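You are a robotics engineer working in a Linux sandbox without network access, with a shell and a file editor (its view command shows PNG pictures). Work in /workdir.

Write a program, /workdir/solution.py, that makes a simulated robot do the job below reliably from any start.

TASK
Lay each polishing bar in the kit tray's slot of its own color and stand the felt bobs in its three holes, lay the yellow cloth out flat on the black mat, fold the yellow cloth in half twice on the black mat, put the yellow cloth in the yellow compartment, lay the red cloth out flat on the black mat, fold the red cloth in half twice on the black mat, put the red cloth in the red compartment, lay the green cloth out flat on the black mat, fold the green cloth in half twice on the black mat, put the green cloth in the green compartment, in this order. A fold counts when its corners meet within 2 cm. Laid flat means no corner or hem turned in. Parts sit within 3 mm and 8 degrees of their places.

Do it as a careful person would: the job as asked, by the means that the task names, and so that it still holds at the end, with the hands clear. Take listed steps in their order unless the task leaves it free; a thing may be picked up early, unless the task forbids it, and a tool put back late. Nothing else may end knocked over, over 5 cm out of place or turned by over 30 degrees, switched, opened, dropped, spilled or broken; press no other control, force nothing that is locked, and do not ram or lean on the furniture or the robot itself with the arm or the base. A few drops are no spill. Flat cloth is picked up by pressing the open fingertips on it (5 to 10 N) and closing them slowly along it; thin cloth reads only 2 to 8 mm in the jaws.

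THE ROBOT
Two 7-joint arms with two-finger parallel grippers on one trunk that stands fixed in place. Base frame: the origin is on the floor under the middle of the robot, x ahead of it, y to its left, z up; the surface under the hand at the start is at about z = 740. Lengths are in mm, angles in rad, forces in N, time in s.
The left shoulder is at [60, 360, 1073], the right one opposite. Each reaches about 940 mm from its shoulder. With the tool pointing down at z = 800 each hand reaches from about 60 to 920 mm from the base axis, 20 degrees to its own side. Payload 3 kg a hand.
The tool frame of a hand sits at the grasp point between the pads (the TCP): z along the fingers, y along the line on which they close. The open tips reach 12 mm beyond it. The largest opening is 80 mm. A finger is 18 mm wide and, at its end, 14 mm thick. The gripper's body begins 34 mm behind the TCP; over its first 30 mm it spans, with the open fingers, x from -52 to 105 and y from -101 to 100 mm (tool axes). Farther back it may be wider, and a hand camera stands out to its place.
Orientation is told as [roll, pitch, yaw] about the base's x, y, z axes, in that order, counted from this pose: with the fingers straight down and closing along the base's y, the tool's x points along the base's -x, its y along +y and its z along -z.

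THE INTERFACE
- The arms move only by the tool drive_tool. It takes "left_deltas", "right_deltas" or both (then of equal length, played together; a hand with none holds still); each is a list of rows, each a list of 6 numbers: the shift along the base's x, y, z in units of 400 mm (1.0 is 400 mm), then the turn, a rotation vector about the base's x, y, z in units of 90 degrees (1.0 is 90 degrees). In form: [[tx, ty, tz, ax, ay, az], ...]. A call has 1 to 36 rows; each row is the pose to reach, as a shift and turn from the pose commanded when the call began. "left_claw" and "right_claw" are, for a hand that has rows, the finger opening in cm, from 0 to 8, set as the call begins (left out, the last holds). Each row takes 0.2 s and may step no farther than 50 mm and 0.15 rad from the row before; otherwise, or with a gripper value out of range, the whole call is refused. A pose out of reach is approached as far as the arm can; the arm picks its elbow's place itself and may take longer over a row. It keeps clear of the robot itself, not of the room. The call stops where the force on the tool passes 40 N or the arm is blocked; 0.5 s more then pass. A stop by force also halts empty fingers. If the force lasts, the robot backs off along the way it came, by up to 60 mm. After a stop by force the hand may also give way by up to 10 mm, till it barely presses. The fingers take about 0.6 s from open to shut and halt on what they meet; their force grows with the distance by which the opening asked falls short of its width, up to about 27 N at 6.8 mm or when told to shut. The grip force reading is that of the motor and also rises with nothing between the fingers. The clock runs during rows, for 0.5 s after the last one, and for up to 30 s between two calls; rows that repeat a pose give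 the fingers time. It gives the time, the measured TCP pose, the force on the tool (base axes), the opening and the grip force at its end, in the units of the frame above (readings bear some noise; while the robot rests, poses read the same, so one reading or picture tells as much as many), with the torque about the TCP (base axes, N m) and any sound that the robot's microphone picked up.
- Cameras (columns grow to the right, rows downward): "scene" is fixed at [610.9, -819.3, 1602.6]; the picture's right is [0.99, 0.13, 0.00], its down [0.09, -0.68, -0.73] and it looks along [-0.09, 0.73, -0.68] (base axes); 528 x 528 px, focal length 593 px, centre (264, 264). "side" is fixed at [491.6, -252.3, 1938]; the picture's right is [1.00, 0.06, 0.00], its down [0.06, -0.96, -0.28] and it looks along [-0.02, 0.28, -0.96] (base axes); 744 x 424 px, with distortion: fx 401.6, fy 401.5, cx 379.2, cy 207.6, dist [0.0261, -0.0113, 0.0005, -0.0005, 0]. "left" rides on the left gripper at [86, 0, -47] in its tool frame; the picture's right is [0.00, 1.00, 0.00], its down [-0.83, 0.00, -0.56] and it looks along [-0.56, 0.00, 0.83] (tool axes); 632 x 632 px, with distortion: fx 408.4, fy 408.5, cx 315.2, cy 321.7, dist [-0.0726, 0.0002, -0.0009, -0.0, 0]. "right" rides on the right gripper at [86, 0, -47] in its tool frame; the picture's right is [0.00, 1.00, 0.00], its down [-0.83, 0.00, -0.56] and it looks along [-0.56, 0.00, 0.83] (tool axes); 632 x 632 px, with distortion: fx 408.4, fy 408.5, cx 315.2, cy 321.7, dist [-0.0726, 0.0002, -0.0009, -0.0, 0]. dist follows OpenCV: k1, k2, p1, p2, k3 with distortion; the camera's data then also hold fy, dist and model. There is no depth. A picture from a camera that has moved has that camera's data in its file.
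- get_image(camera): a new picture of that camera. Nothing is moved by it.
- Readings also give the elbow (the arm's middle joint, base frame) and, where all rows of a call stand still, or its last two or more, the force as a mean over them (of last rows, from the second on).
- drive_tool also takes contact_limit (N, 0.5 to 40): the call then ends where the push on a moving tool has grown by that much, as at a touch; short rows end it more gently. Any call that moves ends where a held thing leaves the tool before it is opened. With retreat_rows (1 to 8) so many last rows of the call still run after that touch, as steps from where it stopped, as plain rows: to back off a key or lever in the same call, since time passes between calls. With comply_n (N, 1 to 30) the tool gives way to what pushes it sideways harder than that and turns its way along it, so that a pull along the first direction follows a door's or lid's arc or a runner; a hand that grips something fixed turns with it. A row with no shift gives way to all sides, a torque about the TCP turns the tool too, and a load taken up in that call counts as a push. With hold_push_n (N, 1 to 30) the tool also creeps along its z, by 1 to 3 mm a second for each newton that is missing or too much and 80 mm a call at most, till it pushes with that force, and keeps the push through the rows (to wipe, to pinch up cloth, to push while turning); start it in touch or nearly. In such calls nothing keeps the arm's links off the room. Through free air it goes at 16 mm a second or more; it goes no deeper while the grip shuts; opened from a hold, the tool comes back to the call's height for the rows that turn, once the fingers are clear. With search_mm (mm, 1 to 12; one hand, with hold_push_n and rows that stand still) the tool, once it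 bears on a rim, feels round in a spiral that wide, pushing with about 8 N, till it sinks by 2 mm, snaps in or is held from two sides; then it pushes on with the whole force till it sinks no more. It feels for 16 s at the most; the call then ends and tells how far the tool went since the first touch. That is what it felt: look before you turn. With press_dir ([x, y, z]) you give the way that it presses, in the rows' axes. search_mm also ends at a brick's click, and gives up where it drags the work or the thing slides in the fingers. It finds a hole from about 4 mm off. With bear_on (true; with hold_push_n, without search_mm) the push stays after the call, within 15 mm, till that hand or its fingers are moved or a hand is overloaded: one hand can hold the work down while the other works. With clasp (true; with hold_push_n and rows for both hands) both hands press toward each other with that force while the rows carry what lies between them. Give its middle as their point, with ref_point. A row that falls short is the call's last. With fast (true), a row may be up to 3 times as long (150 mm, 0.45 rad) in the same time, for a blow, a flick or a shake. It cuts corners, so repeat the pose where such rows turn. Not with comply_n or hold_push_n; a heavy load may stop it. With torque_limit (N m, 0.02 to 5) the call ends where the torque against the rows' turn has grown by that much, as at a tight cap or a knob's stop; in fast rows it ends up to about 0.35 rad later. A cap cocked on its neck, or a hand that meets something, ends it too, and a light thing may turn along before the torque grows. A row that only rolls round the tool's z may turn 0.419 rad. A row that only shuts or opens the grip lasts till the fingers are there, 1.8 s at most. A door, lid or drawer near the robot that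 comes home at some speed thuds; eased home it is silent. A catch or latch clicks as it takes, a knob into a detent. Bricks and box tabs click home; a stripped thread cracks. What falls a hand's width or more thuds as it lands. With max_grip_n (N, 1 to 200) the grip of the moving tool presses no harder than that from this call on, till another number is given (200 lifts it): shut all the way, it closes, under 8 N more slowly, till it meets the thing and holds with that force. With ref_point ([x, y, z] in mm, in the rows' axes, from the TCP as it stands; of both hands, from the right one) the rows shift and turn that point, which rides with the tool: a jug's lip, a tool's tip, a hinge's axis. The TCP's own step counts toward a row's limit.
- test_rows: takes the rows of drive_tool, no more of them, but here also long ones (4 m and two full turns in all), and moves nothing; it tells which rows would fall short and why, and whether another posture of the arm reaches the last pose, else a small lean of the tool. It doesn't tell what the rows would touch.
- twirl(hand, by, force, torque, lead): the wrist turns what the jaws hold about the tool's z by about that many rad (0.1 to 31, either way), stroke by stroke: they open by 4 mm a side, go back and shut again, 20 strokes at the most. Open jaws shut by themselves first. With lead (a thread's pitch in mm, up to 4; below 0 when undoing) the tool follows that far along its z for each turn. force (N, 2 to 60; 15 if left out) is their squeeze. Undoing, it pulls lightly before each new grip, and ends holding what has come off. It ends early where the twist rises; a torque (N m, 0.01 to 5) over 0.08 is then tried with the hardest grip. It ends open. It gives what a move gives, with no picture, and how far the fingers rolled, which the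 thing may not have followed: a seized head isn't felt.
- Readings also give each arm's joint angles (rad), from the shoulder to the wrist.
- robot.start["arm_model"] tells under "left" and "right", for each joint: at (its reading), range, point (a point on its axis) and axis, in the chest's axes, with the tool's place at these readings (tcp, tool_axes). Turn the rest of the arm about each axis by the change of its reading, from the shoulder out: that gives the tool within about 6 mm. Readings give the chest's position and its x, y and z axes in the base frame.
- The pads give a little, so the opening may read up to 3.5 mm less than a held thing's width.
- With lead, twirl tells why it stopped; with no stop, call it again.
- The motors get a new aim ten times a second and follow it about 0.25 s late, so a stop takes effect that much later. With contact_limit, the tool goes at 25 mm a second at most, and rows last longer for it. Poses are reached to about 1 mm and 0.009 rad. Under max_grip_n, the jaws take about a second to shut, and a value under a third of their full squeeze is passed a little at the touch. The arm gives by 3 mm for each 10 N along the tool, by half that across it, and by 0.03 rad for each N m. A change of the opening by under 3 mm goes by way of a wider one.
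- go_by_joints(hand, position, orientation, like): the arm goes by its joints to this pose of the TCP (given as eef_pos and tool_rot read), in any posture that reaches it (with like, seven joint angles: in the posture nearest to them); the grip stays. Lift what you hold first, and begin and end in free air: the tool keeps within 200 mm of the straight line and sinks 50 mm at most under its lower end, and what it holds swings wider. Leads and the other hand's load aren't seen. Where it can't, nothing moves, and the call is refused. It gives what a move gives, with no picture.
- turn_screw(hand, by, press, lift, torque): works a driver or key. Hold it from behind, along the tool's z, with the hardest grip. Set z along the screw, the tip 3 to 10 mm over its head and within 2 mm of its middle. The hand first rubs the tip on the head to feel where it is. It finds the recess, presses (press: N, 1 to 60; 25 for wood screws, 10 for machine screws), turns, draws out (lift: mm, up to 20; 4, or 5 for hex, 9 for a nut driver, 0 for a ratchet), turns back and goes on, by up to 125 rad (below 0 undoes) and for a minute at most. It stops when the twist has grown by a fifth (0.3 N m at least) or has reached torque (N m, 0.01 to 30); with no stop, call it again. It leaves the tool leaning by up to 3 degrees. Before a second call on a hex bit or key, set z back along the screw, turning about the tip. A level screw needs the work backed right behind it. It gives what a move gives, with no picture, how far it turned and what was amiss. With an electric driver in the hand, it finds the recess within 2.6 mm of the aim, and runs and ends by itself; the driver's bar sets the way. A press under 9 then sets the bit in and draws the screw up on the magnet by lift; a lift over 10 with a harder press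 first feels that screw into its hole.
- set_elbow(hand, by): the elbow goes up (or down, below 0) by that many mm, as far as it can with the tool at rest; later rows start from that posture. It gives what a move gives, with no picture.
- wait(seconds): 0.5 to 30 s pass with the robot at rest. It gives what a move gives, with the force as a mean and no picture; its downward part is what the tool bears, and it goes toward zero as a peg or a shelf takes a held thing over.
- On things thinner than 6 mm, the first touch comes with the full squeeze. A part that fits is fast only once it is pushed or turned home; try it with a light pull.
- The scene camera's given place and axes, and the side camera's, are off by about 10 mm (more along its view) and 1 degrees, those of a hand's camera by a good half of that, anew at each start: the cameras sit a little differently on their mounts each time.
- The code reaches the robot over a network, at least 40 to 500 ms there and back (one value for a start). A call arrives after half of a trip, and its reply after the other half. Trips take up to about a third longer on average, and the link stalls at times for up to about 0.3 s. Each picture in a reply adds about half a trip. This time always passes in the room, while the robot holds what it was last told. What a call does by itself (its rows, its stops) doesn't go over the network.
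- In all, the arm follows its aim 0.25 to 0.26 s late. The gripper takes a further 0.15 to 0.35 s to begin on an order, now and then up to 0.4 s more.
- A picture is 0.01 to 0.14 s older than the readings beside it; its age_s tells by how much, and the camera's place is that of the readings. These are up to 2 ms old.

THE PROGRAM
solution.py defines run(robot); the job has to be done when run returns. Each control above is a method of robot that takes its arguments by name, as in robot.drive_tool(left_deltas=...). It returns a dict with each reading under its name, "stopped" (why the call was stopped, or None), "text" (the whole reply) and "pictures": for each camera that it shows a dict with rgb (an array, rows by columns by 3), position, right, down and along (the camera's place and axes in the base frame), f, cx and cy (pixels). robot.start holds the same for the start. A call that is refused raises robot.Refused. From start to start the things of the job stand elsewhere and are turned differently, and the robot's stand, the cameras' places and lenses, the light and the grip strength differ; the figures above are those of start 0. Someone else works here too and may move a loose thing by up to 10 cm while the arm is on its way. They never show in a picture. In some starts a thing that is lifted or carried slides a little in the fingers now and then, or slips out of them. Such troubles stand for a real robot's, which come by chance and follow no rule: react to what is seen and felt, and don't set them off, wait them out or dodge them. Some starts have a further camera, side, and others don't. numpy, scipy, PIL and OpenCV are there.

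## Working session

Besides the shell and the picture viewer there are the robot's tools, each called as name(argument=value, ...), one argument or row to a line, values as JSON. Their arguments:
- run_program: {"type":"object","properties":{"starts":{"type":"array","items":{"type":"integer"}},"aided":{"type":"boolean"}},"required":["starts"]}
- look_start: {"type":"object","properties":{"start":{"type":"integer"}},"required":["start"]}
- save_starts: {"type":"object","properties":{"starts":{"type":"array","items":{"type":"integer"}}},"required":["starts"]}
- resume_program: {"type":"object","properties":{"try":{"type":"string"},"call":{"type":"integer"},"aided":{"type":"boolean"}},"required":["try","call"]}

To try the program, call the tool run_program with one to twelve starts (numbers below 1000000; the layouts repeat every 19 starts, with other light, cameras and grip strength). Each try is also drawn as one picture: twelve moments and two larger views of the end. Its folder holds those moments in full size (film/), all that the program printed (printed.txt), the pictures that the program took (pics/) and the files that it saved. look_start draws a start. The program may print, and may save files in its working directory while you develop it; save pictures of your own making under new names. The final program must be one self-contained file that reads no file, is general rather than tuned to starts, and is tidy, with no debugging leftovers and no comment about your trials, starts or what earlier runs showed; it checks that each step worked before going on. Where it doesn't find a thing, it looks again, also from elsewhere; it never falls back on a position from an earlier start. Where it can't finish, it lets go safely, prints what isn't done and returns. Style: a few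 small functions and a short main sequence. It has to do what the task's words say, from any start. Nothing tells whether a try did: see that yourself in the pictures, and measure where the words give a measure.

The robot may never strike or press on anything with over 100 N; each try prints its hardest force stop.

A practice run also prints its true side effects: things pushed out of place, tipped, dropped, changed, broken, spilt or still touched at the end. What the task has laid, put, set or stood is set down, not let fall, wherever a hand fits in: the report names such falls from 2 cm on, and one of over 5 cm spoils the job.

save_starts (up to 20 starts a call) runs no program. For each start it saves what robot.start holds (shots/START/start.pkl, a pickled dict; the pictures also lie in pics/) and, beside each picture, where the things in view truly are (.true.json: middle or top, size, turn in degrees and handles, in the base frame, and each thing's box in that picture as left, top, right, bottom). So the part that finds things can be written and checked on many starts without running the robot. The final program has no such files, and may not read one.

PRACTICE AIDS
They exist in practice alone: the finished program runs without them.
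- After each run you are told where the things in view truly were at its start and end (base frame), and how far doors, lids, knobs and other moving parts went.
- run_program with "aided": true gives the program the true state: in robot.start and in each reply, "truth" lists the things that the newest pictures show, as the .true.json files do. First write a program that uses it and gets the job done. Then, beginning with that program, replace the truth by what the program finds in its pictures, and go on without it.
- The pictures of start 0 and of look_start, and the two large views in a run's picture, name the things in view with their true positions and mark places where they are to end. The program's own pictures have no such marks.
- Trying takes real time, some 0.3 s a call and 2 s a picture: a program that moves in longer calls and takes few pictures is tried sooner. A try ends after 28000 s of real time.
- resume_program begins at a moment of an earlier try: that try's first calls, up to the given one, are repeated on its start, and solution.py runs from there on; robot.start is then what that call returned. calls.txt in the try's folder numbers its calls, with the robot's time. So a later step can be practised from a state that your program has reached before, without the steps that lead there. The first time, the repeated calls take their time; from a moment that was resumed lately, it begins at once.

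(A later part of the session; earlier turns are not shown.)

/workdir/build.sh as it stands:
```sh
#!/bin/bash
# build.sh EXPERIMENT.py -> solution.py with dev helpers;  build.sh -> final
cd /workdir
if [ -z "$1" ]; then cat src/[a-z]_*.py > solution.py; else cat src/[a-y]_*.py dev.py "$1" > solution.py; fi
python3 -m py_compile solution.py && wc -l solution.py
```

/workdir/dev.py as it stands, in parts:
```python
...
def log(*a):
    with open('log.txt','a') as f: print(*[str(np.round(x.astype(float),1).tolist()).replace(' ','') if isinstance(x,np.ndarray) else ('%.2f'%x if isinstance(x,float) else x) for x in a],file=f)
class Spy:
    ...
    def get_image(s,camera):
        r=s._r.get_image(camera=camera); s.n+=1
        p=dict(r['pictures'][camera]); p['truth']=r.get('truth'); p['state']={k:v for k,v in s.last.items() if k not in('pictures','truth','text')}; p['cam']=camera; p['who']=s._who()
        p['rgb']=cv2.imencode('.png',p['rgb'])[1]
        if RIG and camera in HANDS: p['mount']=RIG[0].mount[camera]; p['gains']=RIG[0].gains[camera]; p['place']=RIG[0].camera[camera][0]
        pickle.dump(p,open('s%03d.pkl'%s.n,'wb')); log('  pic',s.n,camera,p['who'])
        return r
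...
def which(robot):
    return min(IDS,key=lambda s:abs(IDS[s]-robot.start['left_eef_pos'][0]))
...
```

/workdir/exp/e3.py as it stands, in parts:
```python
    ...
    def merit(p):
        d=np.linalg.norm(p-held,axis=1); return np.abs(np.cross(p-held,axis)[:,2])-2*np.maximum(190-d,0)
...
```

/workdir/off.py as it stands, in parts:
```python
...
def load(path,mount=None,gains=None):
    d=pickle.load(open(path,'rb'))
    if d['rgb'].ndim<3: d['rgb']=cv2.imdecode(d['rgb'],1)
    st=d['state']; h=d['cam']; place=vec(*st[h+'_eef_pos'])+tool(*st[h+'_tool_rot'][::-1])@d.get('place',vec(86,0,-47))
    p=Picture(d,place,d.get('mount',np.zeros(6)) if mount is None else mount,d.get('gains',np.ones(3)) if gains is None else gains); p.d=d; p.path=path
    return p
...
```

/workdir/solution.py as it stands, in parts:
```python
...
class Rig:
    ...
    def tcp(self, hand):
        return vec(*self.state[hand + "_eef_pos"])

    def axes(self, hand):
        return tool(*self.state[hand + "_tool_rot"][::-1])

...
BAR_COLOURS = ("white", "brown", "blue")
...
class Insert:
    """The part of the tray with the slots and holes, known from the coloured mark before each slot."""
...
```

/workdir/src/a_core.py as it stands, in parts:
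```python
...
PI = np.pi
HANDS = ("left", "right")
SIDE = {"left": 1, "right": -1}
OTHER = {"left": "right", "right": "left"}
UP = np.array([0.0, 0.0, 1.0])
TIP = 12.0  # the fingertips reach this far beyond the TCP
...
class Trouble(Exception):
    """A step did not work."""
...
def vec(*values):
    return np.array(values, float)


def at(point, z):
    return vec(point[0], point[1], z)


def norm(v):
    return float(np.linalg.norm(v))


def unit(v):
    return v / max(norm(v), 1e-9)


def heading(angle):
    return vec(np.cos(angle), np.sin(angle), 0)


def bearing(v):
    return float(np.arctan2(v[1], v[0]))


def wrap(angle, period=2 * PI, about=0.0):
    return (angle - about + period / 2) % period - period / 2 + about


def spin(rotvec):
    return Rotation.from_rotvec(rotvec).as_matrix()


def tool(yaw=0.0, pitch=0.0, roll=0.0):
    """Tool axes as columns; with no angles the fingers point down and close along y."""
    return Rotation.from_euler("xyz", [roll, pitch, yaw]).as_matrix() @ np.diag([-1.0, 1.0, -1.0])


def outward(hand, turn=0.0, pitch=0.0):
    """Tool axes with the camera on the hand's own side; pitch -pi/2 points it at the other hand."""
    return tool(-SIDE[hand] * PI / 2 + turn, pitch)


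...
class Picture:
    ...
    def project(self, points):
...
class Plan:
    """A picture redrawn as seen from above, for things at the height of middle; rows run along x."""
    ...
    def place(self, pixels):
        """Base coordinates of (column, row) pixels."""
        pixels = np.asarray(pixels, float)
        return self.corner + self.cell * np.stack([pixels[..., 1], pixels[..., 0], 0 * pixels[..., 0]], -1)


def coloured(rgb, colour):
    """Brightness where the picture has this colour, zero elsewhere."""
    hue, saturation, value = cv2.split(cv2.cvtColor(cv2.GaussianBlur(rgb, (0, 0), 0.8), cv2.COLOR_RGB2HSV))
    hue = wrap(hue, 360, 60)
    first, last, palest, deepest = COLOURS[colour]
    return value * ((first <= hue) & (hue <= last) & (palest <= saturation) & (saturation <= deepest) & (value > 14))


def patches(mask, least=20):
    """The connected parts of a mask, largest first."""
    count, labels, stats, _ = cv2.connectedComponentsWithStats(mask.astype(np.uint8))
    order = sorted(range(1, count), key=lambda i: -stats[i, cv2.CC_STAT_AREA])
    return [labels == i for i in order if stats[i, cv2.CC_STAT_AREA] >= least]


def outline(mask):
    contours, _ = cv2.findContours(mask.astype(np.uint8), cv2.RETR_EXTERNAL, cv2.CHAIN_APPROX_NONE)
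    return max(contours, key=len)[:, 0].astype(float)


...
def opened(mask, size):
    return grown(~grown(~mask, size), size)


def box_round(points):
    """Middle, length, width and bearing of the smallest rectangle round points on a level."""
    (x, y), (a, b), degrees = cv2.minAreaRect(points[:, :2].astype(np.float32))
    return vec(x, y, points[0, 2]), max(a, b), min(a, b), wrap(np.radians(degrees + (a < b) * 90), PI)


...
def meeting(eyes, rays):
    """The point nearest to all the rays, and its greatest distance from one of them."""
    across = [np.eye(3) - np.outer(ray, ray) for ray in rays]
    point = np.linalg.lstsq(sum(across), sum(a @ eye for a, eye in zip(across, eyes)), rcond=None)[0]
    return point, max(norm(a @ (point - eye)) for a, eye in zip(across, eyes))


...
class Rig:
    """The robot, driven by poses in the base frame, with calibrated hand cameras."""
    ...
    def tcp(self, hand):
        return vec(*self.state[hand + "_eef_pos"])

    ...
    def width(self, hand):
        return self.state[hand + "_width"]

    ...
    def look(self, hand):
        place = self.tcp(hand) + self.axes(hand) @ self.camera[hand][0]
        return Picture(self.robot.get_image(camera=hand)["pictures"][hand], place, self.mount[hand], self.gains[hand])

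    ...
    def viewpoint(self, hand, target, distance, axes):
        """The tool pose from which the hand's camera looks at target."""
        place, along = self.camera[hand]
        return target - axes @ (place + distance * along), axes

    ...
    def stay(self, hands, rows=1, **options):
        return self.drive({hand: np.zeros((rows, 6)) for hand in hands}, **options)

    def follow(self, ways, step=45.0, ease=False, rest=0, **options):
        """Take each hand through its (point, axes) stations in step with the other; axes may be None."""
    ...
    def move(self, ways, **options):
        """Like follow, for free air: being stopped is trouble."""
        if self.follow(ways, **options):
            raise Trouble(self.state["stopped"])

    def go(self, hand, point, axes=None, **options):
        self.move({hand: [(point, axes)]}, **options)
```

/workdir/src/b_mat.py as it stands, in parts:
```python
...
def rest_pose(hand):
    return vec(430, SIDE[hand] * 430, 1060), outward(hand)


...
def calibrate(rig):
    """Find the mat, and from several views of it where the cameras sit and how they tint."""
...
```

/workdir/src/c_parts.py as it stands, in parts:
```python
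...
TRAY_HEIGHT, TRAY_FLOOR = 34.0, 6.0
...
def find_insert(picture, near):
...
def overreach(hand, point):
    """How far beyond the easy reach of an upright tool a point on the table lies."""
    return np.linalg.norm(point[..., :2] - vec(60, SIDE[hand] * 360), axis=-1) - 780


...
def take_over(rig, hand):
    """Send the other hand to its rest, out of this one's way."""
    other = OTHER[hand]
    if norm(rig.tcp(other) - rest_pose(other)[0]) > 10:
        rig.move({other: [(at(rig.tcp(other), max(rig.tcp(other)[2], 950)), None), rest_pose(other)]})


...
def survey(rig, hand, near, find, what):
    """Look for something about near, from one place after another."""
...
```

```bash
cd /workdir && cp src/d_spread.py old/d_spread_014.py && cat > src/d_spread.py <<'E'


# ---------------------------------------------------------------- seeing cloth

CLOTH, LAYER = 243.0, 1.4


class Cloth:
    """A cloth's outline as seen from above."""

    def __init__(self, plan, mask):
        self.plan, self.mask = plan, mask
        self.area = mask.sum() * plan.cell ** 2
        self.edge = gaussian_filter1d(plan.place(outline(mask)), 1.0, axis=0, mode="wrap")
        self.middle = plan.place(np.argwhere(mask).mean(axis=0)[::-1])

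    def foothold(self, hand, yaws, merit):
        """The place of highest merit where both open fingers stand on the cloth, and the tool's yaw."""
        depth = cv2.distanceTransform(self.mask.astype(np.uint8), cv2.DIST_L2, 5)
        cells = np.argwhere(self.mask)[::5]
        points, options = self.plan.place(cells[:, ::-1]), []
        worth = merit(points) - 3 * np.maximum(overreach(hand, points) + 30, 0)
        for yaw in yaws:
            reach = heading(yaw + PI / 2)[:2] * (PINCH / 2 + 7)
            footing = np.min([map_coordinates(depth, (cells + k * reach).T, order=0) for k in (-1, 0, 1)], axis=0)
            score = worth + 10 * np.minimum(footing - 8, 0)
            options.append((score.max(), points[score.argmax()], yaw))
        return max(options, key=lambda option: option[0])[1:]

    def yaw(self, about):
        return wrap(box_round(self.edge)[3], PI / 2, about)

    def corners(self, ahead):
        """The two corners on the side that faces ahead: the one to the left of that way, and the other."""
        return [self.edge[np.argmax(self.edge @ (ahead + side * np.cross(UP, ahead)))] for side in (1, -1)]

    def rim(self, point, out, reach=30):
        """Where the outline that faces out passes point, and the way it faces there."""
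        along = np.cross(UP, out)
        a, b = (self.edge - point) @ along, (self.edge - point) @ out
        near = (np.abs(a) < reach) & (np.abs(b) < 45)
        if near.sum() < reach:
            raise Trouble("the cloth's edge is not where it should be")
        slope, offset = siegelslopes(b[near], a[near])
        return point + offset * out, unit(out - slope * along)


def find_cloth(picture, colour, near, reach=300, cell=1.0):
    """The largest piece of this colour round near that is no mere mark, or None."""
    plan = Plan(picture, near, reach, cell)
    mask = ~opened(~(coloured(plan.rgb, colour) > 0), 7)
    parts = patches(opened(mask, 3), 5000)
    return Cloth(plan, parts[0]) if parts else None


def view_mat(rig, mat, colour, hand="right"):
    """The cloth on the mat as this hand sees it; the other hand goes out of the way unless it holds the cloth."""
    other, ways = OTHER[hand], {hand: [rig.viewpoint(hand, mat, 400, outward(hand, 0, 0.3))]}
    if rig.width(other) > 12:
        ways[other] = [rest_pose(other)]
    rig.move({h: [(at(rig.tcp(h), max(rig.tcp(h)[2], 900)), None)] + way for h, way in ways.items()}, jaws=80, rest=1)
    cloth = find_cloth(rig.look(hand), colour, mat + 2 * UP)
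    if not cloth:
        raise Trouble("the cloth is not on the mat")
    log('CLOTH area %.3f' % (cloth.area / CLOTH ** 2), *box_round(cloth.edge))
    return cloth


# ---------------------------------------------------------------- handling cloth

PINCH = 48.0  # the jaws' opening before a pinch
CROSSWISE = -1.45  # the yaw of a pair of hands with the left one far and the right one near
INSET = 14.0  # a hem is pinched this far from its ends


def pair(middle, yaw, span, lean=0.0, roll=0.0):
    """Poses of the hands side by side, closing along yaw; they lean apart, and roll lowers the finger ahead."""
    line = heading(yaw + PI / 2)
    return {hand: (middle + SIDE[hand] * span / 2 * line, spin(roll * line) @ outward(hand, yaw, -lean)) for hand in HANDS}


def stand(axes, opening):
    """How high the TCP is when the lowest edge of a finger touches a level."""
    return np.abs(axes[2]) @ vec(9, opening / 2 + 14, TIP)


def press(rig, hands, force):
    for _ in range(3):
        if not rig.stay(hands, 3, hold_push_n=force):
            return


def touch(rig, holds, surface, opening, force):
    """Set each hand's fingers down at its (point, axes) and press."""
    low = {hand: (at(point, surface + stand(axes, opening)), axes) for hand, (point, axes) in holds.items()}
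    ways = {hand: [(point + 11 * UP, axes)] for hand, (point, axes) in low.items()}
    if any(norm((rig.tcp(hand) - low[hand][0])[:2]) > 25 for hand in holds):
        ways = {hand: [(at(rig.tcp(hand), max(rig.tcp(hand)[2], point[2] + 70)), None), (point + 70 * UP, axes)] + ways[hand]
                for hand, (point, axes) in low.items()}
    rig.move(ways, jaws=opening, rest=1)
    rig.follow({hand: [(point + 4 * UP, axes)] for hand, (point, axes) in low.items()}, step=5, rest=1)
    rig.follow({hand: [(point + 0.5 * UP, axes)] for hand, (point, axes) in low.items()}, step=1.5)
    press(rig, holds, force)


def slide(rig, goals, force, step=5):
    """Push the pressing fingers to each hand's (point, axes), taking the cloth along."""
    for _ in range(5):
        ways = {}
        for hand, (point, axes) in goals.items():
            rise = stand(axes, rig.width(hand)) - stand(rig.axes(hand), rig.width(hand))
            goal = at(point, rig.tcp(hand)[2] + rise)
            ways[hand] = [(at(rig.tcp(hand) + 0.25 * (goal - rig.tcp(hand)), goal[2]), axes), (goal, axes)]
        if not rig.follow(ways, step=step, hold_push_n=force):
            return
        press(rig, goals, force)


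def lift(rig, hands, height):
    rig.follow({hand: [(rig.tcp(hand) + height * UP, None)] for hand in hands}, step=20)


def pinch(rig, holds, surface, force=7):
    """Press open fingers on the cloth at each hand's (point, axes) and close them along it."""
    for opening in (PINCH, PINCH + 6, PINCH + 12):
        touch(rig, holds, surface, opening, force)
        for _ in range(3):
            if not rig.stay(holds, jaws=0, hold_push_n=force):
                break
            press(rig, holds, force)
        log('PINCH', opening, [(h[0], rig.width(h)) for h in holds])
        holds = {hand: pose for hand, pose in holds.items() if rig.width(hand) < 1.1}
        if not holds:
            return
        lift(rig, holds, 12)
    raise Trouble("the fingers missed the cloth")


def let_go(rig, hands, sweep=np.zeros(3)):
    """Open the fingers, brush the pinched ridge over, and lift the hands."""
    rig.stay(hands, jaws=40)
    rig.move({hand: [(rig.tcp(hand) + sweep, None), (rig.tcp(hand) + 1.3 * sweep + 20 * UP, None),
                     (rig.tcp(hand) + 1.3 * sweep + 90 * UP, None)] for hand in hands}, step=20)


def held_span(rig):
    return norm((rig.tcp("left") - rig.tcp("right"))[:2])


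def hang(rig, middle, yaw, span, lean=0.0):
    """Lift what both hands hold and carry it, turning as one, until it hangs from middle."""
    left, right = rig.tcp("left"), rig.tcp("right")
    first = np.r_[at((left + right) / 2, max(left[2], right[2], middle[2] - 60)), bearing(left - right) - PI / 2, held_span(rig)]
    stations = [pair(row[:3], *row[3:], lean)
                for row in np.linspace(first, np.r_[middle, yaw, span], 2 + int(abs(yaw - first[3]) / 0.3))[1:]]
    rig.move({hand: [(at(rig.tcp(hand), first[2]), None)] + [poses[hand] for poses in stations] for hand in HANDS},
             step=35, ease=True, rest=2)
    if min(map(rig.width, HANDS)) < 0.6:
        raise Trouble("the cloth slipped out of the fingers")


def pull_taut(rig, most):
    """Draw the left hand away until the cloth between the hands is just tight; gives their distance."""
    line = unit(at(rig.tcp("left") - rig.tcp("right"), 0))
    was = held_span(rig)
    st = rig.follow({"left": [(rig.tcp("left") + most * line, None)]}, step=2, contact_limit=3)
    log('TAUT', was, held_span(rig), bool(st))
    return held_span(rig) - 3


def lay(rig, tail, yaw, forward, span, depth, lean=0.0, slack=0.0, ending=((-18, 48, 0), (10, 18, 0))):
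    """Let the cloth hang that deep between the hands and lay it from tail on, forward (1) or backward (-1) along yaw.

    The ending's stations give the hands' way from where the cloth would end, their height and their roll.
    """
    ahead = forward * heading(yaw)
    hang(rig, tail - 15 * ahead + (depth + 75) * UP, yaw, span, lean)
    if slack:
        span = pull_taut(rig, slack)
    stations = [pair(tail + (depth + TIP) * UP, yaw, span, lean)]
    stations += [pair(tail + (depth + along) * ahead + up * UP, yaw, span, lean, forward * roll) for along, up, roll in ending]
    rig.move({hand: [poses[hand] for poses in stations] for hand in HANDS}, step=20, ease=True)
    return ahead, span


# ---------------------------------------------------------------- spreading a cloth

HANG_HEIGHT = 530.0  # above the mat


def watching(hand, apex, turn):
    """The pose from which a hand's camera looks level at a cloth that hangs from apex."""
    axes = outward(hand, -SIDE[hand] * turn, 0.6 - PI / 2)
    return apex - 300 * (unit(at(axes[:, 2], 0)) + UP), axes


def tip_rays(picture, colour, apex):
    """Rays to the three lowest tips in the outline of the cloth that hangs from apex."""
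    parts = patches(opened(coloured(picture.rgb, colour) > 0, 3), 400)
    if not parts:
        raise Trouble("no cloth hangs from the hand")
    axis = picture.project(apex - np.outer(np.arange(40, 260, 20), UP))
    rays = picture.rays(min(map(outline, parts), key=lambda edge: cdist(axis, edge).min(axis=1).mean()))
    facing = unit(at(apex - picture.eye, 0))
    drop = -rays[:, 2] * ((apex - picture.eye) @ facing) / (rays @ facing)
    rays, drop = np.roll(rays, -drop.argmin(), axis=0), gaussian_filter1d(np.roll(drop, -drop.argmin()), 2)
    return rays[sorted(find_peaks(drop, prominence=2)[0], key=lambda i: -drop[i])[:3]]


def lowest_tip(rig, holder, colour):
    """The lowest tip of the hanging cloth on which three pictures from the free hand agree."""
    free, apex, pictures = OTHER[holder], rig.tcp(holder), []
    for turn in (0.45, -0.3, 0.07):
        rig.go(free, *watching(free, apex, turn), jaws=80, rest=1)
        pictures.append(rig.look(free))
    eyes = [picture.eye for picture in pictures]
    tips = [meeting(eyes, rays) for rays in product(*(tip_rays(picture, colour, apex) for picture in pictures))]
    tips = [(point, miss) for point, miss in tips if norm((point - apex)[:2]) < 150 and norm(point - apex) < 370]
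    if not tips:
        raise Trouble("the hanging cloth shows no tip")
    return min(tips, key=lambda tip: tip[0][2] + 6 * tip[1])[0]


def catch(rig, holder, colour):
    """Take the lowest tip of the hanging cloth with the free hand; gives the length between the hands."""
    free, apex = OTHER[holder], rig.tcp(holder)
    aside, level = vec(0, SIDE[free], 0), outward(free, 0, -PI / 2)
    for _ in range(3):
        goal = lowest_tip(rig, holder, colour) + 12 * UP
        log('TIP', goal - apex)
        rig.go(free, goal + 110 * aside, level, jaws=70, rest=1)
        rig.go(free, goal, step=35)
        rig.stay([free], jaws=0)
        if rig.width(free) > 0.6:
            return norm(goal - apex)
        rig.go(free, goal + 110 * aside, jaws=70)
    raise Trouble("the fingers missed the hanging cloth")


def hand_over(rig, holder, apex, length):
    """Bring the caught tip up to apex and let the holder go."""
    free, mirror, slack = OTHER[holder], vec(1, SIDE[holder], 1), np.clip(0.7 * length, 150, 200)
    rig.move({free: [(apex + mirror * vec(0, -90, -220), outward(free, 0, -0.8)),
                     (apex + mirror * vec(0, -20, -110), outward(free))],
              holder: [(apex + mirror * vec(0, slack - 120, -80), None),
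                       (apex + mirror * vec(0, slack - 20, -150), outward(holder, 0, -0.7))]}, ease=True)
    rig.stay([holder], jaws=70)
    rig.move({free: [(apex, outward(free))], holder: [watching(holder, apex, 0.45)]}, ease=True)


def take_diagonal(rig, mat, colour, cloth):
    """Pick the cloth up anyhow and pass it from hand to hand until they hold opposite corners; gives their distance."""
    point, yaw = cloth.foothold("left", np.linspace(-1.2, 0.9, 8), lambda p: np.linalg.norm(p - cloth.middle, axis=1))
    take_over(rig, "left")
    pinch(rig, {"left": (point, tool(yaw))}, mat[2])
    apex, holder = mat + vec(-10, -30, HANG_HEIGHT), "left"
    rig.move({"left": [(at(point, mat[2] + 340), None), (apex, outward("left"))],
              "right": [watching("right", apex, 0.45)]}, ease=True)
    length = catch(rig, holder, colour)
    for _ in range(4):
        hand_over(rig, holder, apex, length)
        holder = OTHER[holder]
        length = catch(rig, holder, colour)
        log('LEN', length)
        if length > 280:
            break
    return length + 15


def open_up(rig, mat, colour, span):
    """Lay the cloth, held by opposite corners, as a triangle; take its tip instead of one and lay it as a square."""
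    middle = mat + vec(100, span / 2 - 125, 0)
    rig.move({hand: [pose] for hand, pose in pair(middle + 330 * UP, 0, span).items()}, ease=True)
    let_go(rig, ["left"], 20 * lay(rig, middle - vec(12, 0, 0), 0, -1, span, 178)[0])
    cloth, held = view_mat(rig, mat, colour, "left"), at(rig.tcp("right"), mat[2] + 2)
    tip = max(cloth.edge, key=lambda p: p[0] - 0.5 * abs(norm(p - held) - 235))
    hem = unit(held - tip)
    inward = np.cross(UP, hem) * np.sign(np.cross(UP, hem) @ (cloth.middle - tip))
    pinch(rig, {"left": (tip + 36 * inward + 20 * hem, outward("left", wrap(bearing(inward), PI)))}, mat[2])
    lay(rig, mat - 140 * heading(CROSSWISE), CROSSWISE, 1, 208, 200, slack=30, ending=((-18, 48, 0), (10, 24, 0)))
    let_go(rig, HANDS)


def lay_flat(rig, mat, cloth, side, tab=36.0, back=30.0):
    """Pinch the cloth a tab's length behind the hem on that side of the mat, lay it anew and draw the tab out."""
    out = -side * heading(cloth.yaw(CROSSWISE))
    ends = cloth.corners(out)[::-side]
    hem = unit(ends[0] - ends[1])
    inward = -side * np.cross(UP, hem)
    pinch(rig, {hand: (end + (tab + PINCH / 2) * inward - SIDE[hand] * INSET * hem, outward(hand, bearing(hem) - PI / 2))
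                for hand, end in zip(HANDS, ends)}, mat[2])
    yaw, forward = (CROSSWISE, -1) if side > 0 else (CROSSWISE + PI / 2, 1)
    tail = mat - forward * (CLOTH / 2 + 15) * heading(yaw)
    ahead, span = lay(rig, tail, yaw, forward, held_span(rig) - 4, CLOTH - tab - PINCH, slack=24,
                      ending=((-2, tab + TIP + 4, 0), (-2 - back, 17, 0.08)))
    for h in HANDS: rig.look(h)
    press(rig, HANDS, 4)
    rig.stay(HANDS, jaws=60, hold_push_n=4)
    slide(rig, pair(tail + (CLOTH - tab - 5) * ahead, yaw, span, roll=0.2 * forward), 4)
    lift(rig, HANDS, 60)
E
cat > exp/e8.py <<'E'
def flatness(cloth):
    y=cloth.yaw(0); u=heading(y); a,b=cloth.corners(u); d,c=cloth.corners(-u)[::-1]
    Q=[a,b,c,d]; s=[norm(Q[i]-Q[i-1]) for i in range(4)]
    log('QUAD',*s,'diag',norm(a-c),norm(b-d)); return min(s)
def fold1(rig,mat,cloth,delta):
    u=heading(cloth.yaw(CROSSWISE)); v=np.cross(UP,u); mids={}
    for h in HANDS:
        out=SIDE[h]*v; a,b=cloth.corners(out); p,n=cloth.rim((a+b)/2,out)
        mids[h]=p-INSET*n-u*delta/2; log('SIDE',h,norm(a-b))
    yaw=bearing(mids['left']-mids['right'])-PI/2
    pinch(rig,{h:(mids[h],outward(h,yaw)) for h in HANDS},mat[2])
    y=PI/4; depth=(CLOTH-PINCH)/2
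    let_go(rig,HANDS,22*lay(rig,mat-72*heading(y),y,1,held_span(rig),depth)[0])
def fold2(rig,mat,cloth,colour,lean,p,high):
    u=heading(cloth.yaw(-PI/4)); v=np.cross(UP,u); E={}
    for h in HANDS:
        out=SIDE[h]*v; a,b=cloth.corners(out); E[h]=cloth.rim((a+b)/2,out,40); log('SIDE',h,norm(a-b))
    log('WIDTH',norm(E['left'][0]-E['right'][0]))
    R=['right']
    def hold(h,lean,p):
        e,n=E[h]; return e-n*(p+9*np.cos(lean)-12*np.sin(lean)),outward(h,bearing(SIDE[h]*n)-PI/2,-lean)
    pt,ax=hold('right',lean,p)
    rig.go('right',at(pt,mat[2]+100),ax,jaws=PINCH,rest=2)
    def refine():
        c=find_cloth(rig.look('right'),colour,at(E['right'][0],mat[2]+.7),80,.5); was=E['right']
        E['right']=c.rim(at(was[0],mat[2]+.7),was[1],40); log('REFINE',(E['right'][0]-was[0])@was[1],bearing(E['right'][1])-bearing(was[1]))
    refine()
    if high:
        touch(rig,{'right':(cloth.middle,outward('right',bearing(u)))},mat[2]+2,60,high)
        rig.stay(R,jaws=0,hold_push_n=high); log('HIGH',high,rig.width('right')); rig.look('right')
        rig.stay(R,jaws=61,hold_push_n=high); lift(rig,R,80); rig.look('right')
    pinch(rig,{'left':hold('left',.08,-1),'right':hold('right',lean,p)},mat[2]+1.4)
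    for k in range(2):
        rig.look('right'); rig.robot.get_image(camera='scene')
        if rig.width('right')>3 or k: break
        press(rig,R,6); rig.stay(R,jaws=PINCH,hold_push_n=6)
        slide(rig,{'right':(rig.tcp('right')-10*E['right'][1],rig.axes('right'))},5,3)
        rig.go('right',at(pt,mat[2]+100),ax,rest=2); refine()
        pinch(rig,{'right':hold('right',lean,p)},mat[2]+1.4)
    lift(rig,HANDS,40)
    for h in HANDS: rig.look(h)
    let_go(rig,HANDS,22*lay(rig,mat+vec(72,-15,0),0,-1,held_span(rig),(CLOTH-PINCH)/2,.15)[0])
def stow(rig,mat,cloth,colour,kind,goal):
    R=['right']
    for k in range(3):
        u=heading(cloth.yaw(0)); a,b=cloth.corners(-u); edge,out=cloth.rim((a+b)/2,-u); L=norm(edge-cloth.rim(sum(cloth.corners(u))/2,u)[0])
        op,force,grow=((56,12,0),(56,22,1),(70,12,1),(42,16,0))[(kind+k)%4]
        ax=lambda o:spin(min(4.9/((o if grow else op)+14),.2)*np.cross(UP,out))@outward('right',wrap(bearing(out),PI))
        touch(rig,{'right':(edge-(op/2-4)*out,ax(op))},mat[2]+1,op,force); start=rig.tcp('right')
        rig.go('left',*rig.viewpoint('left',edge,320,outward('left',0,-.4)),rest=1); rig.look('left')
        steps=np.linspace(op,0,int(op/8)+1)[1:]
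        for i,o in enumerate(steps):
            goal_=start-out*(op-max(o,7))/2
            rig.follow({'right':[(at(goal_,rig.tcp('right')[2]),ax(o))]},step=2.5,jaws=o,hold_push_n=force)
            if i==len(steps)//2-1: rig.look('left')
        rig.stay(R,jaws=0); log('CLAMP',op,force,grow,rig.width('right')); rig.look('left')
        if rig.width('right')>4.6 or k==2: break
        rig.stay(R,jaws=op,hold_push_n=5); lift(rig,R,60); cloth=view_mat(rig,mat,colour)
    hang_=L-op+4
    rig.move({'right':[(rig.tcp('right')+25*UP,None)]},step=15); rig.look('left')
    rig.move({'right':[(rig.tcp('right')+(hang_+30)*UP,outward('right'))]},step=20,ease=True,rest=1); rig.look('left')
    tail=goal+vec(L/2+6,0,0)
    rig.move({'left':[rest_pose('left')],'right':[(rig.tcp('right')+40*UP,None),(tail+vec(0,0,hang_+85),None)]},step=30,ease=True,rest=2)
    rig.move({'right':[(tail+vec(0,0,hang_+TIP),None),(tail+vec(18-hang_,0,48),None),(tail+vec(-hang_-8,0,22),None)]},step=15,ease=True)
    rig.look('right')
    rig.stay(R,jaws=66); rig.look('right'); lift(rig,R,90)
    rig.go('right',*rig.viewpoint('right',goal,300,outward('right',0,.3)),jaws=80,rest=1); rig.look('right')
def drop(rig,mat):
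    held=[h for h in HANDS if rig.width(h)<15]
    if held:
        rig.follow({h:[(at(rig.tcp(h),max(rig.tcp(h)[2],900)),None),(at(mat,max(rig.tcp(h)[2],900))+vec(0,SIDE[h]*110,0),outward(h)),(mat+vec(0,SIDE[h]*110,50),None)] if h in held else [(at(rig.tcp(h),1000),None),rest_pose(h)] for h in HANDS}); let_go(rig,held)
def run(robot):
    robot=Spy(robot); rig=Rig(robot); w=which(robot); log('layout',w); colour='yellow'
    try:
        mat,yaw=calibrate(rig); log('mat',mat,np.degrees(yaw)); mat[2]+=.8
        near=mat+vec(113,-252,TRAY_HEIGHT-3); ins=survey(rig,'right',near,lambda p:find_insert(p,near),'insert')
        goal=at(ins.middle-166*heading(ins.yaw),mat[2]+3)
        near=at(mat+vec(90,200,0),mat[2]+10)
        cloth=survey(rig,'left',near,lambda p:find_cloth(p,colour,near),'cloth')
        for k in range(2):
            try: open_up(rig,mat,colour,take_diagonal(rig,mat,colour,cloth))
            except Trouble as e: log('TROUBLE',e); drop(rig,mat)
            cloth=view_mat(rig,mat,colour); flatness(cloth)
            if cloth.area>.7*CLOTH**2: break
        else: return
        for j in range(3):
            tab,back=((36,30),(45,35),(28,22))[(w+j)%3]; log('LAYFLAT',j,tab,back)
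            try: lay_flat(rig,mat,cloth,(1,-1,1)[j],tab,back)
            except Trouble as e: log('TROUBLE',e); drop(rig,mat)
            cloth=view_mat(rig,mat,colour); m=flatness(cloth)
            if (j or k) and m>233 and cloth.area>.95*CLOTH**2: break
        delta=(7,11,15)[w//2%3]; log('DELTA',delta)
        fold1(rig,mat,cloth,delta); cloth=view_mat(rig,mat,colour); flatness(cloth)
        fold2(rig,mat,cloth,colour,(.25,.35)[w%2],(-1,1)[w//6%2],(0,0,0,25)[w%4]); cloth=view_mat(rig,mat,colour); flatness(cloth)
        stow(rig,mat,cloth,colour,(w+w//4)%4,goal)
    except Exception: log(traceback.format_exc())
E
./build.sh exp/e8.py
```

```text
930 solution.py
```

```bash
cd /workdir && cat > tmp/mock.py <<'E'
import pickle,sys,os
src=open('/workdir/solution.py').read(); os.makedirs('/tmp/mock',exist_ok=True); os.chdir('/tmp/mock'); open('log.txt','w')
exec(compile(src,'solution.py','exec'))
import glob
class Mock:
    class Refused(Exception): pass
    def __init__(s):
        s.start=pickle.load(open(sorted(glob.glob('/workdir/shots/0/start.pkl'))[0],'rb')); s.st={k:v for k,v in s.start.items() if k!='pictures'}; s.st['text']=''; s.st['stopped']=None; s.w=2.0
    def drive_tool(s,**kw):
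        st=dict(s.st)
        for h in HANDS:
            if h+'_deltas' in kw:
                R=np.array(kw[h+'_deltas'])*np.repeat([400,PI/2],3); assert 1<=len(R)<=36; P=np.vstack([np.zeros(6),R])
                assert np.linalg.norm(np.diff(P[:,:3],axis=0),axis=1).max()<=50, 'long'
                r=Rotation.from_rotvec(P[:,3:]); assert (r[1:]*r[:-1].inv()).magnitude().max()<=.15,'turn'
                st[h+'_eef_pos']=(vec(*st[h+'_eef_pos'])+R[-1,:3]).tolist()
                ax=spin(R[-1,3:])@tool(*st[h+'_tool_rot'][::-1]); st[h+'_tool_rot']=Rotation.from_matrix(ax@np.diag([-1.,1,-1])).as_euler('xyz').tolist()
                if h+'_claw' in kw: assert 0<=kw[h+'_claw']<=8; st[h+'_width']=max(round(kw[h+'_claw']*10,1),s.w); n=len(R)
                n=len(R)
        st['t']+=n*.2+.8; st['text']=' '.join('%s%s'%(h[0],np.round(st[h+'_tool_rot'],2).tolist()) for h in HANDS if h+'_deltas' in kw).replace(', ',','); s.st=st; return st
    def wait(s,seconds): return s.st
    def get_image(s,camera): return {'pictures':s.start['pictures']}
def rect(mid,yaw,L,W,near,reach,cell):
    class P: pass
    pl=Plan.__new__(Plan); pl.corner=near-vec(reach,reach,0); pl.cell=cell; st=np.arange(0,2*reach,cell)
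    pl.points=pl.corner+np.stack(np.meshgrid(st,st,[0.],indexing='ij'),-1)[:,:,0]; q=(pl.points-mid)@spin(UP*yaw)
    pl.rgb=np.zeros(pl.points.shape,np.float32)+100; pl.seen=np.ones(q.shape[:2],bool)
    return Cloth(pl,(np.abs(q[...,0])<L/2)&(np.abs(q[...,1])<W/2))
MAT0=vec(480,130,742.4); SH=[(.1,243,243)]
calibrate=lambda rig:(MAT0.copy(),0.)
def find_cloth(p,c,near,reach=300,cell=1.): return rect(MAT0,*SH[0],near,reach,cell)
def find_insert(p,near): return Insert({c:vec(530,-122+52*i,771) for c,i in zip(BAR_COLOURS,(1,0,-1))})
def lowest_tip(rig,h,c): return rig.tcp(h)-vec(0,0,310)
def wrapf(name,shape):
    f=globals()[name]
    def g(*a,**k):
        r=f(*a,**k); SH[0]=shape; return r
    globals()[name]=g
exec(open('/workdir/tmp/mock_shapes.py').read())
run(Mock())
E
cat > tmp/mock_shapes.py <<'E'
wrapf('fold1',(-PI/4,243,126)); wrapf('fold2',(0,123,126))
which=lambda r:3
E
./py tmp/mock.py; grep -v "  pic" /tmp/mock/log.txt | sed 's/F\[[^]]*\]//g; s/ g0//g; s/T\[[^]]*\]//g' | sed -n '/open_up/,$p' | cut -c1-190 | head -120
```

```text
t48 open_up n16 l[580.0,318.0,1073.2]  w2.0 r[580.0,5.0,1073.2]  w2.0  l[0.0,-0.0,-1.57] r[0.0,0.0,1.57]
t50 open_up/lay/hang n9 l[583.0,318.0,996.2]  w2.0 r[583.0,5.0,996.2]  w2.0  l[0.0,0.0,-1.57] r[0.0,0.0,1.57]
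t55 open_up/lay n20 l[380.0,318.0,761.2]  w2.0 r[380.0,5.0,761.2]  w2.0  l[0.0,0.0,-1.57] r[0.0,0.0,1.57]
t56 open_up/let_go n1 l[380.0,318.0,761.2]  w40.0  l[0.0,0.0,-1.57]
t58 open_up/let_go n6 l[354.0,318.0,851.2]  w40.0  l[0.0,0.0,-1.57]
t61 open_up/view_mat n8 l[480.7,179.7,1056.0]  w80.0  l[0.0,0.3,-1.57]
CLOTH area 1.000 [480.0,130.0,745.2] 242.67 242.67 0.10
t64 open_up/pinch/touch n13 l[588.4,62.8,766.2]  w48.0  l[0.0,0.0,-3.04]
t65 open_up/pinch/touch n3 l[588.4,62.8,759.2]  w48.0  l[0.0,0.0,-3.04]
t67 open_up/pinch/touch n3 l[588.4,62.8,755.7]  w48.0  l[0.0,0.0,-3.04]
t68 open_up/pinch/touch/press n3 l[588.4,62.8,755.7]  w48.0   l[0.0,0.0,-3.04]
t69 open_up/pinch n1 l[588.4,62.8,755.7]  w2.0   l[0.0,0.0,-3.04]
PINCH 48.00 [('l', 2.0)]
t75 open_up/lay/hang n23 l[564.6,296.4,1018.2]  w2.0 r[358.1,271.3,1018.2]  w2.0  l[0.0,0.0,-3.02] r[0.0,0.0,0.12]
t79 open_up/lay/pull_taut n16 l[594.3,300.0,1018.2]  w2.0  l[0.0,0.0,-3.02]
TAUT 208.00 238.00 False
t84 open_up/lay n22 l[605.1,74.7,767.2]  w2.0 r[371.8,46.4,767.2]  w2.0  l[0.0,0.0,-3.02] r[0.0,0.0,0.12]
t85 open_up/let_go n1 l[605.1,74.7,767.2]  w40.0 r[371.8,46.4,767.2]  w40.0  l[0.0,0.0,-3.02] r[0.0,0.0,0.12]
t87 open_up/let_go n5 l[605.1,74.7,857.2]  w40.0 r[371.8,46.4,857.2]  w40.0  l[0.0,0.0,-3.02] r[0.0,0.0,0.12]
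t90 view_mat n13 l[430.0,430.0,1060.0]  w80.0 r[478.9,81.8,1055.5]  w80.0  l[0.0,0.0,-1.57] r[0.0,0.3,1.57]
CLOTH area 1.000 [480.0,130.0,745.2] 242.67 242.67 0.10
QUAD 240.53 240.53 240.53 240.53 diag 340.15 340.15
LAYFLAT 0 36 30
t93 lay_flat/pinch/touch n13 l[579.7,200.5,766.2]  w48.0 r[368.3,179.4,766.2]  w48.0  l[0.0,0.0,-3.04] r[-0.0,0.0,0.1]
t95 lay_flat/pinch/touch n3 l[579.7,200.5,759.2]  w48.0 r[368.3,179.4,759.2]  w48.0  l[0.0,0.0,-3.04] r[0.0,0.0,0.1]
t96 lay_flat/pinch/touch n3 l[579.7,200.5,755.7]  w48.0 r[368.3,179.4,755.7]  w48.0  l[0.0,0.0,-3.04] r[0.0,0.0,0.1]
t98 lay_flat/pinch/touch/press n3 l[579.7,200.5,755.7]  w48.0  r[368.3,179.4,755.7]  w48.0   l[0.0,0.0,-3.04] r[0.0,0.0,0.1]
t99 lay_flat/pinch n1 l[579.7,200.5,755.7]  w2.0  r[368.3,179.4,755.7]  w2.0   l[0.0,0.0,-3.04] r[0.0,0.0,0.1]
PINCH 48.00 [('l', 2.0), ('r', 2.0)]
t103 lay_flat/lay/hang n17 l[601.8,-7.8,977.2]  w2.0 r[394.8,-33.0,977.2]  w2.0  l[0.0,0.0,-3.02] r[0.0,0.0,0.12]
t106 lay_flat/lay/pull_taut n12 l[625.6,-4.9,977.2]  w2.0  l[0.0,0.0,-3.02]
TAUT 208.53 232.53 False
t111 lay_flat/lay n20 l[595.1,134.4,760.2]  w2.0 r[367.2,106.7,760.2]  w2.0  l[0.08,0.0,-3.02] r[-0.08,0.0,0.12]
t112 lay_flat/press n3 l[595.1,134.4,760.2]  w2.0  r[367.2,106.7,760.2]  w2.0   l[0.08,0.0,-3.02] r[-0.08,0.0,0.12]
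t113 lay_flat n1 l[595.1,134.4,760.2]  w60.0  r[367.2,106.7,760.2]  w60.0   l[0.08,0.0,-3.02] r[-0.08,0.0,0.12]
t117 lay_flat/slide n16 l[586.0,208.9,765.2]  w60.0  r[358.2,181.2,765.2]  w60.0   l[0.2,0.0,-3.02] r[-0.2,0.0,0.12]
t119 lay_flat/lift n3 l[586.0,208.9,825.2]  w60.0 r[358.2,181.2,825.2]  w60.0  l[0.2,0.0,-3.02] r[-0.2,0.0,0.12]
t122 view_mat n14 l[430.0,430.0,1060.0]  w80.0 r[478.9,81.8,1055.5]  w80.0  l[0.0,0.0,-1.57] r[0.0,0.3,1.57]
CLOTH area 1.000 [480.0,130.0,745.2] 242.67 242.67 0.10
QUAD 240.53 240.53 240.53 240.53 diag 340.15 340.15
LAYFLAT 1 45 35
t126 lay_flat/pinch/touch n13 l[590.8,89.6,766.2]  w48.0 r[379.4,68.4,766.2]  w48.0  l[0.0,0.0,-3.04] r[0.0,0.0,0.1]
t127 lay_flat/pinch/touch n3 l[590.8,89.6,759.2]  w48.0 r[379.4,68.4,759.2]  w48.0  l[0.0,0.0,-3.04] r[0.0,0.0,0.1]
t128 lay_flat/pinch/touch n3 l[590.8,89.6,755.7]  w48.0 r[379.4,68.4,755.7]  w48.0  l[0.0,0.0,-3.04] r[0.0,0.0,0.1]
t130 lay_flat/pinch/touch/press n3 l[590.8,89.6,755.7]  w48.0  r[379.4,68.4,755.7]  w48.0   l[0.0,0.0,-3.04] r[0.0,0.0,0.1]
t131 lay_flat/pinch n1 l[590.8,89.6,755.7]  w2.0  r[379.4,68.4,755.7]  w2.0   l[0.0,0.0,-3.04] r[0.0,0.0,0.1]
PINCH 48.00 [('l', 2.0), ('r', 2.0)]
t136 lay_flat/lay/hang n22 l[317.0,215.2,968.2]  w2.0 r[342.2,8.2,968.2]  w2.0  l[0.0,0.0,-1.45] r[0.0,0.0,1.69]
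t139 lay_flat/lay/pull_taut n13 l[314.1,239.1,968.2]  w2.0  l[0.0,0.0,-1.45]
TAUT 208.53 232.53 False
t144 lay_flat/lay n20 l[442.8,241.1,760.2]  w2.0 r[470.5,13.2,760.2]  w2.0  l[-0.08,0.0,-1.45] r[0.08,0.0,1.69]
t146 lay_flat/press n3 l[442.8,241.1,760.2]  w2.0  r[470.5,13.2,760.2]  w2.0   l[-0.08,0.0,-1.45] r[0.08,0.0,1.69]
t147 lay_flat n1 l[442.8,241.1,760.2]  w60.0  r[470.5,13.2,760.2]  w60.0   l[-0.08,0.0,-1.45] r[0.08,0.0,1.69]
t151 lay_flat/slide n17 l[522.3,250.7,765.2]  w60.0  r[549.9,22.9,765.2]  w60.0   l[-0.2,0.0,-1.45] r[0.2,-0.0,1.69]
t152 lay_flat/lift n3 l[522.3,250.7,825.2]  w60.0 r[549.9,22.9,825.2]  w60.0  l[-0.2,0.0,-1.45] r[0.2,-0.0,1.69]
t155 view_mat n9 l[430.0,430.0,1060.0]  w80.0 r[478.9,81.8,1055.5]  w80.0  l[0.0,0.0,-1.57] r[0.0,0.3,1.57]
CLOTH area 1.000 [480.0,130.0,745.2] 242.67 242.67 0.10
QUAD 240.53 240.53 240.53 240.53 diag 340.15 340.15
DELTA 11
SIDE left 240.53
SIDE right 240.53
t158 fold1/pinch/touch n13 l[585.9,146.1,766.2]  w48.0 r[373.0,124.8,766.2]  w48.0  l[0.0,0.0,-3.04] r[-0.0,0.0,0.1]
t160 fold1/pinch/touch n3 l[585.9,146.1,759.2]  w48.0 r[373.0,124.8,759.2]  w48.0  l[0.0,0.0,-3.04] r[0.0,0.0,0.1]
t161 fold1/pinch/touch n3 l[585.9,146.1,755.7]  w48.0 r[373.0,124.8,755.7]  w48.0  l[0.0,0.0,-3.04] r[0.0,0.0,0.1]
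t162 fold1/pinch/touch/press n3 l[585.9,146.1,755.7]  w48.0  r[373.0,124.8,755.7]  w48.0   l[0.0,0.0,-3.04] r[0.0,0.0,0.1]
t163 fold1/pinch n1 l[585.9,146.1,755.7]  w2.0  r[373.0,124.8,755.7]  w2.0   l[0.0,0.0,-3.04] r[0.0,0.0,0.1]
PINCH 48.00 [('l', 2.0), ('r', 2.0)]
t169 fold1/lay/hang n25 l[342.8,144.1,915.7]  w2.0 r[494.1,-7.2,915.7]  w2.0  l[0.0,0.0,-0.79] r[0.0,0.0,2.36]
t173 fold1/lay n15 l[429.4,230.8,761.2]  w2.0 r[580.8,79.4,761.2]  w2.0  l[0.0,0.0,-0.79] r[0.0,0.0,2.36]
t174 fold1/let_go n1 l[429.4,230.8,761.2]  w40.0 r[580.8,79.4,761.2]  w40.0  l[0.0,0.0,-0.79] r[0.0,0.0,2.36]
t176 fold1/let_go n6 l[449.7,251.0,851.2]  w40.0 r[601.0,99.7,851.2]  w40.0  l[0.0,0.0,-0.79] r[0.0,0.0,2.36]
t179 view_mat n9 l[430.0,430.0,1060.0]  w80.0 r[478.9,81.8,1055.5]  w80.0  l[0.0,0.0,-1.57] r[0.0,0.3,1.57]
CLOTH area 0.520 [480.0,130.0,745.2] 241.83 125.87 -0.79
QUAD 240.80 124.84 240.80 124.84 diag 271.24 271.24
SIDE left 240.80
SIDE right 240.80
WIDTH 125.87
t181 fold2 n10 r[437.9,87.9,843.2]  w48.0  r[-0.0,-0.35,0.79]
REFINE 0.00 0.00
t183 fold2/touch n5 r[480.0,130.0,768.2]  w60.0  r[0.0,0.0,0.79]
t185 fold2/touch n3 r[480.0,130.0,761.2]  w60.0  r[0.0,0.0,0.79]
t186 fold2/touch n3 r[480.0,130.0,757.7]  w60.0  r[0.0,0.0,0.79]
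t187 fold2/touch/press n3 r[480.0,130.0,757.7]  w60.0   r[0.0,0.0,0.79]
t188 fold2 n1 r[480.0,130.0,757.7]  w2.0   r[0.0,0.0,0.79]
HIGH 25 2.00
t189 fold2 n1 r[480.0,130.0,757.7]  w61.0   r[0.0,0.0,0.79]
t191 fold2/lift n4 r[480.0,130.0,837.7]  w61.0  r[0.0,0.0,0.79]
t194 fold2/pinch/touch n11 l[519.5,169.5,768.3]  w48.0 r[437.9,87.9,770.0]  w48.0  l[0.0,-0.08,-2.36] r[0.0,-0.35,0.79]
t195 fold2/pinch/touch n3 l[519.5,169.5,761.3]  w48.0 r[437.9,87.9,763.0]  w48.0  l[0.0,-0.08,-2.36] r[0.0,-0.35,0.79]
t197 fold2/pinch/touch n3 l[519.5,169.5,757.8]  w48.0 r[437.9,87.9,759.5]  w48.0  l[0.0,-0.08,-2.36] r[0.0,-0.35,0.79]
t198 fold2/pinch/touch/press n3 l[519.5,169.5,757.8]  w48.0  r[437.9,87.9,759.5]  w48.0   l[0.0,-0.08,-2.36] r[0.0,-0.35,0.79]
t199 fold2/pinch n1 l[519.5,169.5,757.8]  w2.0  r[437.9,87.9,759.5]  w2.0   l[0.0,-0.08,-2.36] r[0.0,-0.35,0.79]
PINCH 48.00 [('l', 2.0), ('r', 2.0)]
t201 fold2/press n3 r[437.9,87.9,759.5]  w2.0   r[0.0,-0.35,0.79]
t202 fold2 n1 r[437.9,87.9,759.5]  w48.0   r[0.0,-0.35,0.79]
t203 fold2/slide n4 r[444.9,94.9,759.5]  w48.0   r[0.0,-0.35,0.79]
t205 fold2 n4 r[437.9,87.9,843.2]  w48.0  r[0.0,-0.35,0.79]
REFINE 0.00 0.00
t206 fold2/pinch/touch n3 r[437.9,87.9,770.0]  w48.0  r[0.0,-0.35,0.79]
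t208 fold2/pinch/touch n3 r[437.9,87.9,763.0]  w48.0  r[0.0,-0.35,0.79]
t209 fold2/pinch/touch n3 r[437.9,87.9,759.5]  w48.0  r[0.0,-0.35,0.79]
t210 fold2/pinch/touch/press n3 r[437.9,87.9,759.5]  w48.0   r[0.0,-0.35,0.79]
t211 fold2/pinch n1 r[437.9,87.9,759.5]  w2.0   r[0.0,-0.35,0.79]
PINCH 48.00 [('r', 2.0)]
t213 fold2/lift n2 l[519.5,169.5,797.8]  w2.0 r[437.9,87.9,799.5]  w2.0  l[0.0,-0.08,-2.36] r[0.0,-0.35,0.79]
t216 fold2/lay/hang n14 l[567.0,172.8,915.7]  w2.0 r[567.0,57.2,915.7]  w2.0  l[0.0,-0.15,-1.57] r[0.0,-0.15,1.57]
t220 fold2/lay n15 l[444.5,172.8,761.2]  w2.0 r[444.5,57.2,761.2]  w2.0  l[0.0,-0.15,-1.57] r[0.0,-0.15,1.57]
t221 fold2/let_go n1 l[444.5,172.8,761.2]  w40.0 r[444.5,57.2,761.2]  w40.0  l[0.0,-0.15,-1.57] r[0.0,-0.15,1.57]
t223 fold2/let_go n6 l[415.9,172.8,851.2]  w40.0 r[415.9,57.2,851.2]  w40.0  l[0.0,-0.15,-1.57] r[0.0,-0.15,1.57]
t226 view_mat n9 l[430.0,430.0,1060.0]  w80.0 r[478.9,81.8,1055.5]  w80.0  l[0.0,0.0,-1.57] r[-0.0,0.3,1.57]
CLOTH area 0.260 [480.0,130.0,745.2] 124.00 122.00 -1.57
QUAD 121.27 123.27 121.27 123.27 diag 172.93 172.93
t228 stow/touch n8 r[436.0,130.0,770.2]  w42.0  r[-0.09,0.0,1.57]
t229 stow/touch n3 r[436.0,130.0,763.2]  w42.0  r[-0.09,0.0,1.57]
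t231 stow/touch n3 r[436.0,130.0,759.7]  w42.0  r[-0.09,0.0,1.57]
t232 stow/touch/press n3 r[436.0,130.0,759.7]  w42.0   r[-0.09,0.0,1.57]
t234 stow n6 l[419.6,302.4,908.9]  w80.0  l[-0.0,-0.4,-1.57]
t235 stow n2 r[440.2,130.0,759.7]  w33.6   r[-0.09,0.0,1.57]
t237 stow n2 r[444.4,130.0,759.7]  w25.2   r[-0.09,0.0,1.57]
t238 stow n2 r[448.6,130.0,759.7]  w16.8   r[-0.09,0.0,1.57]solution.py:243: UserWarning: Gimbal lock detected. Setting third angle to zero since it is not possible to uniquely determine all angles.
```

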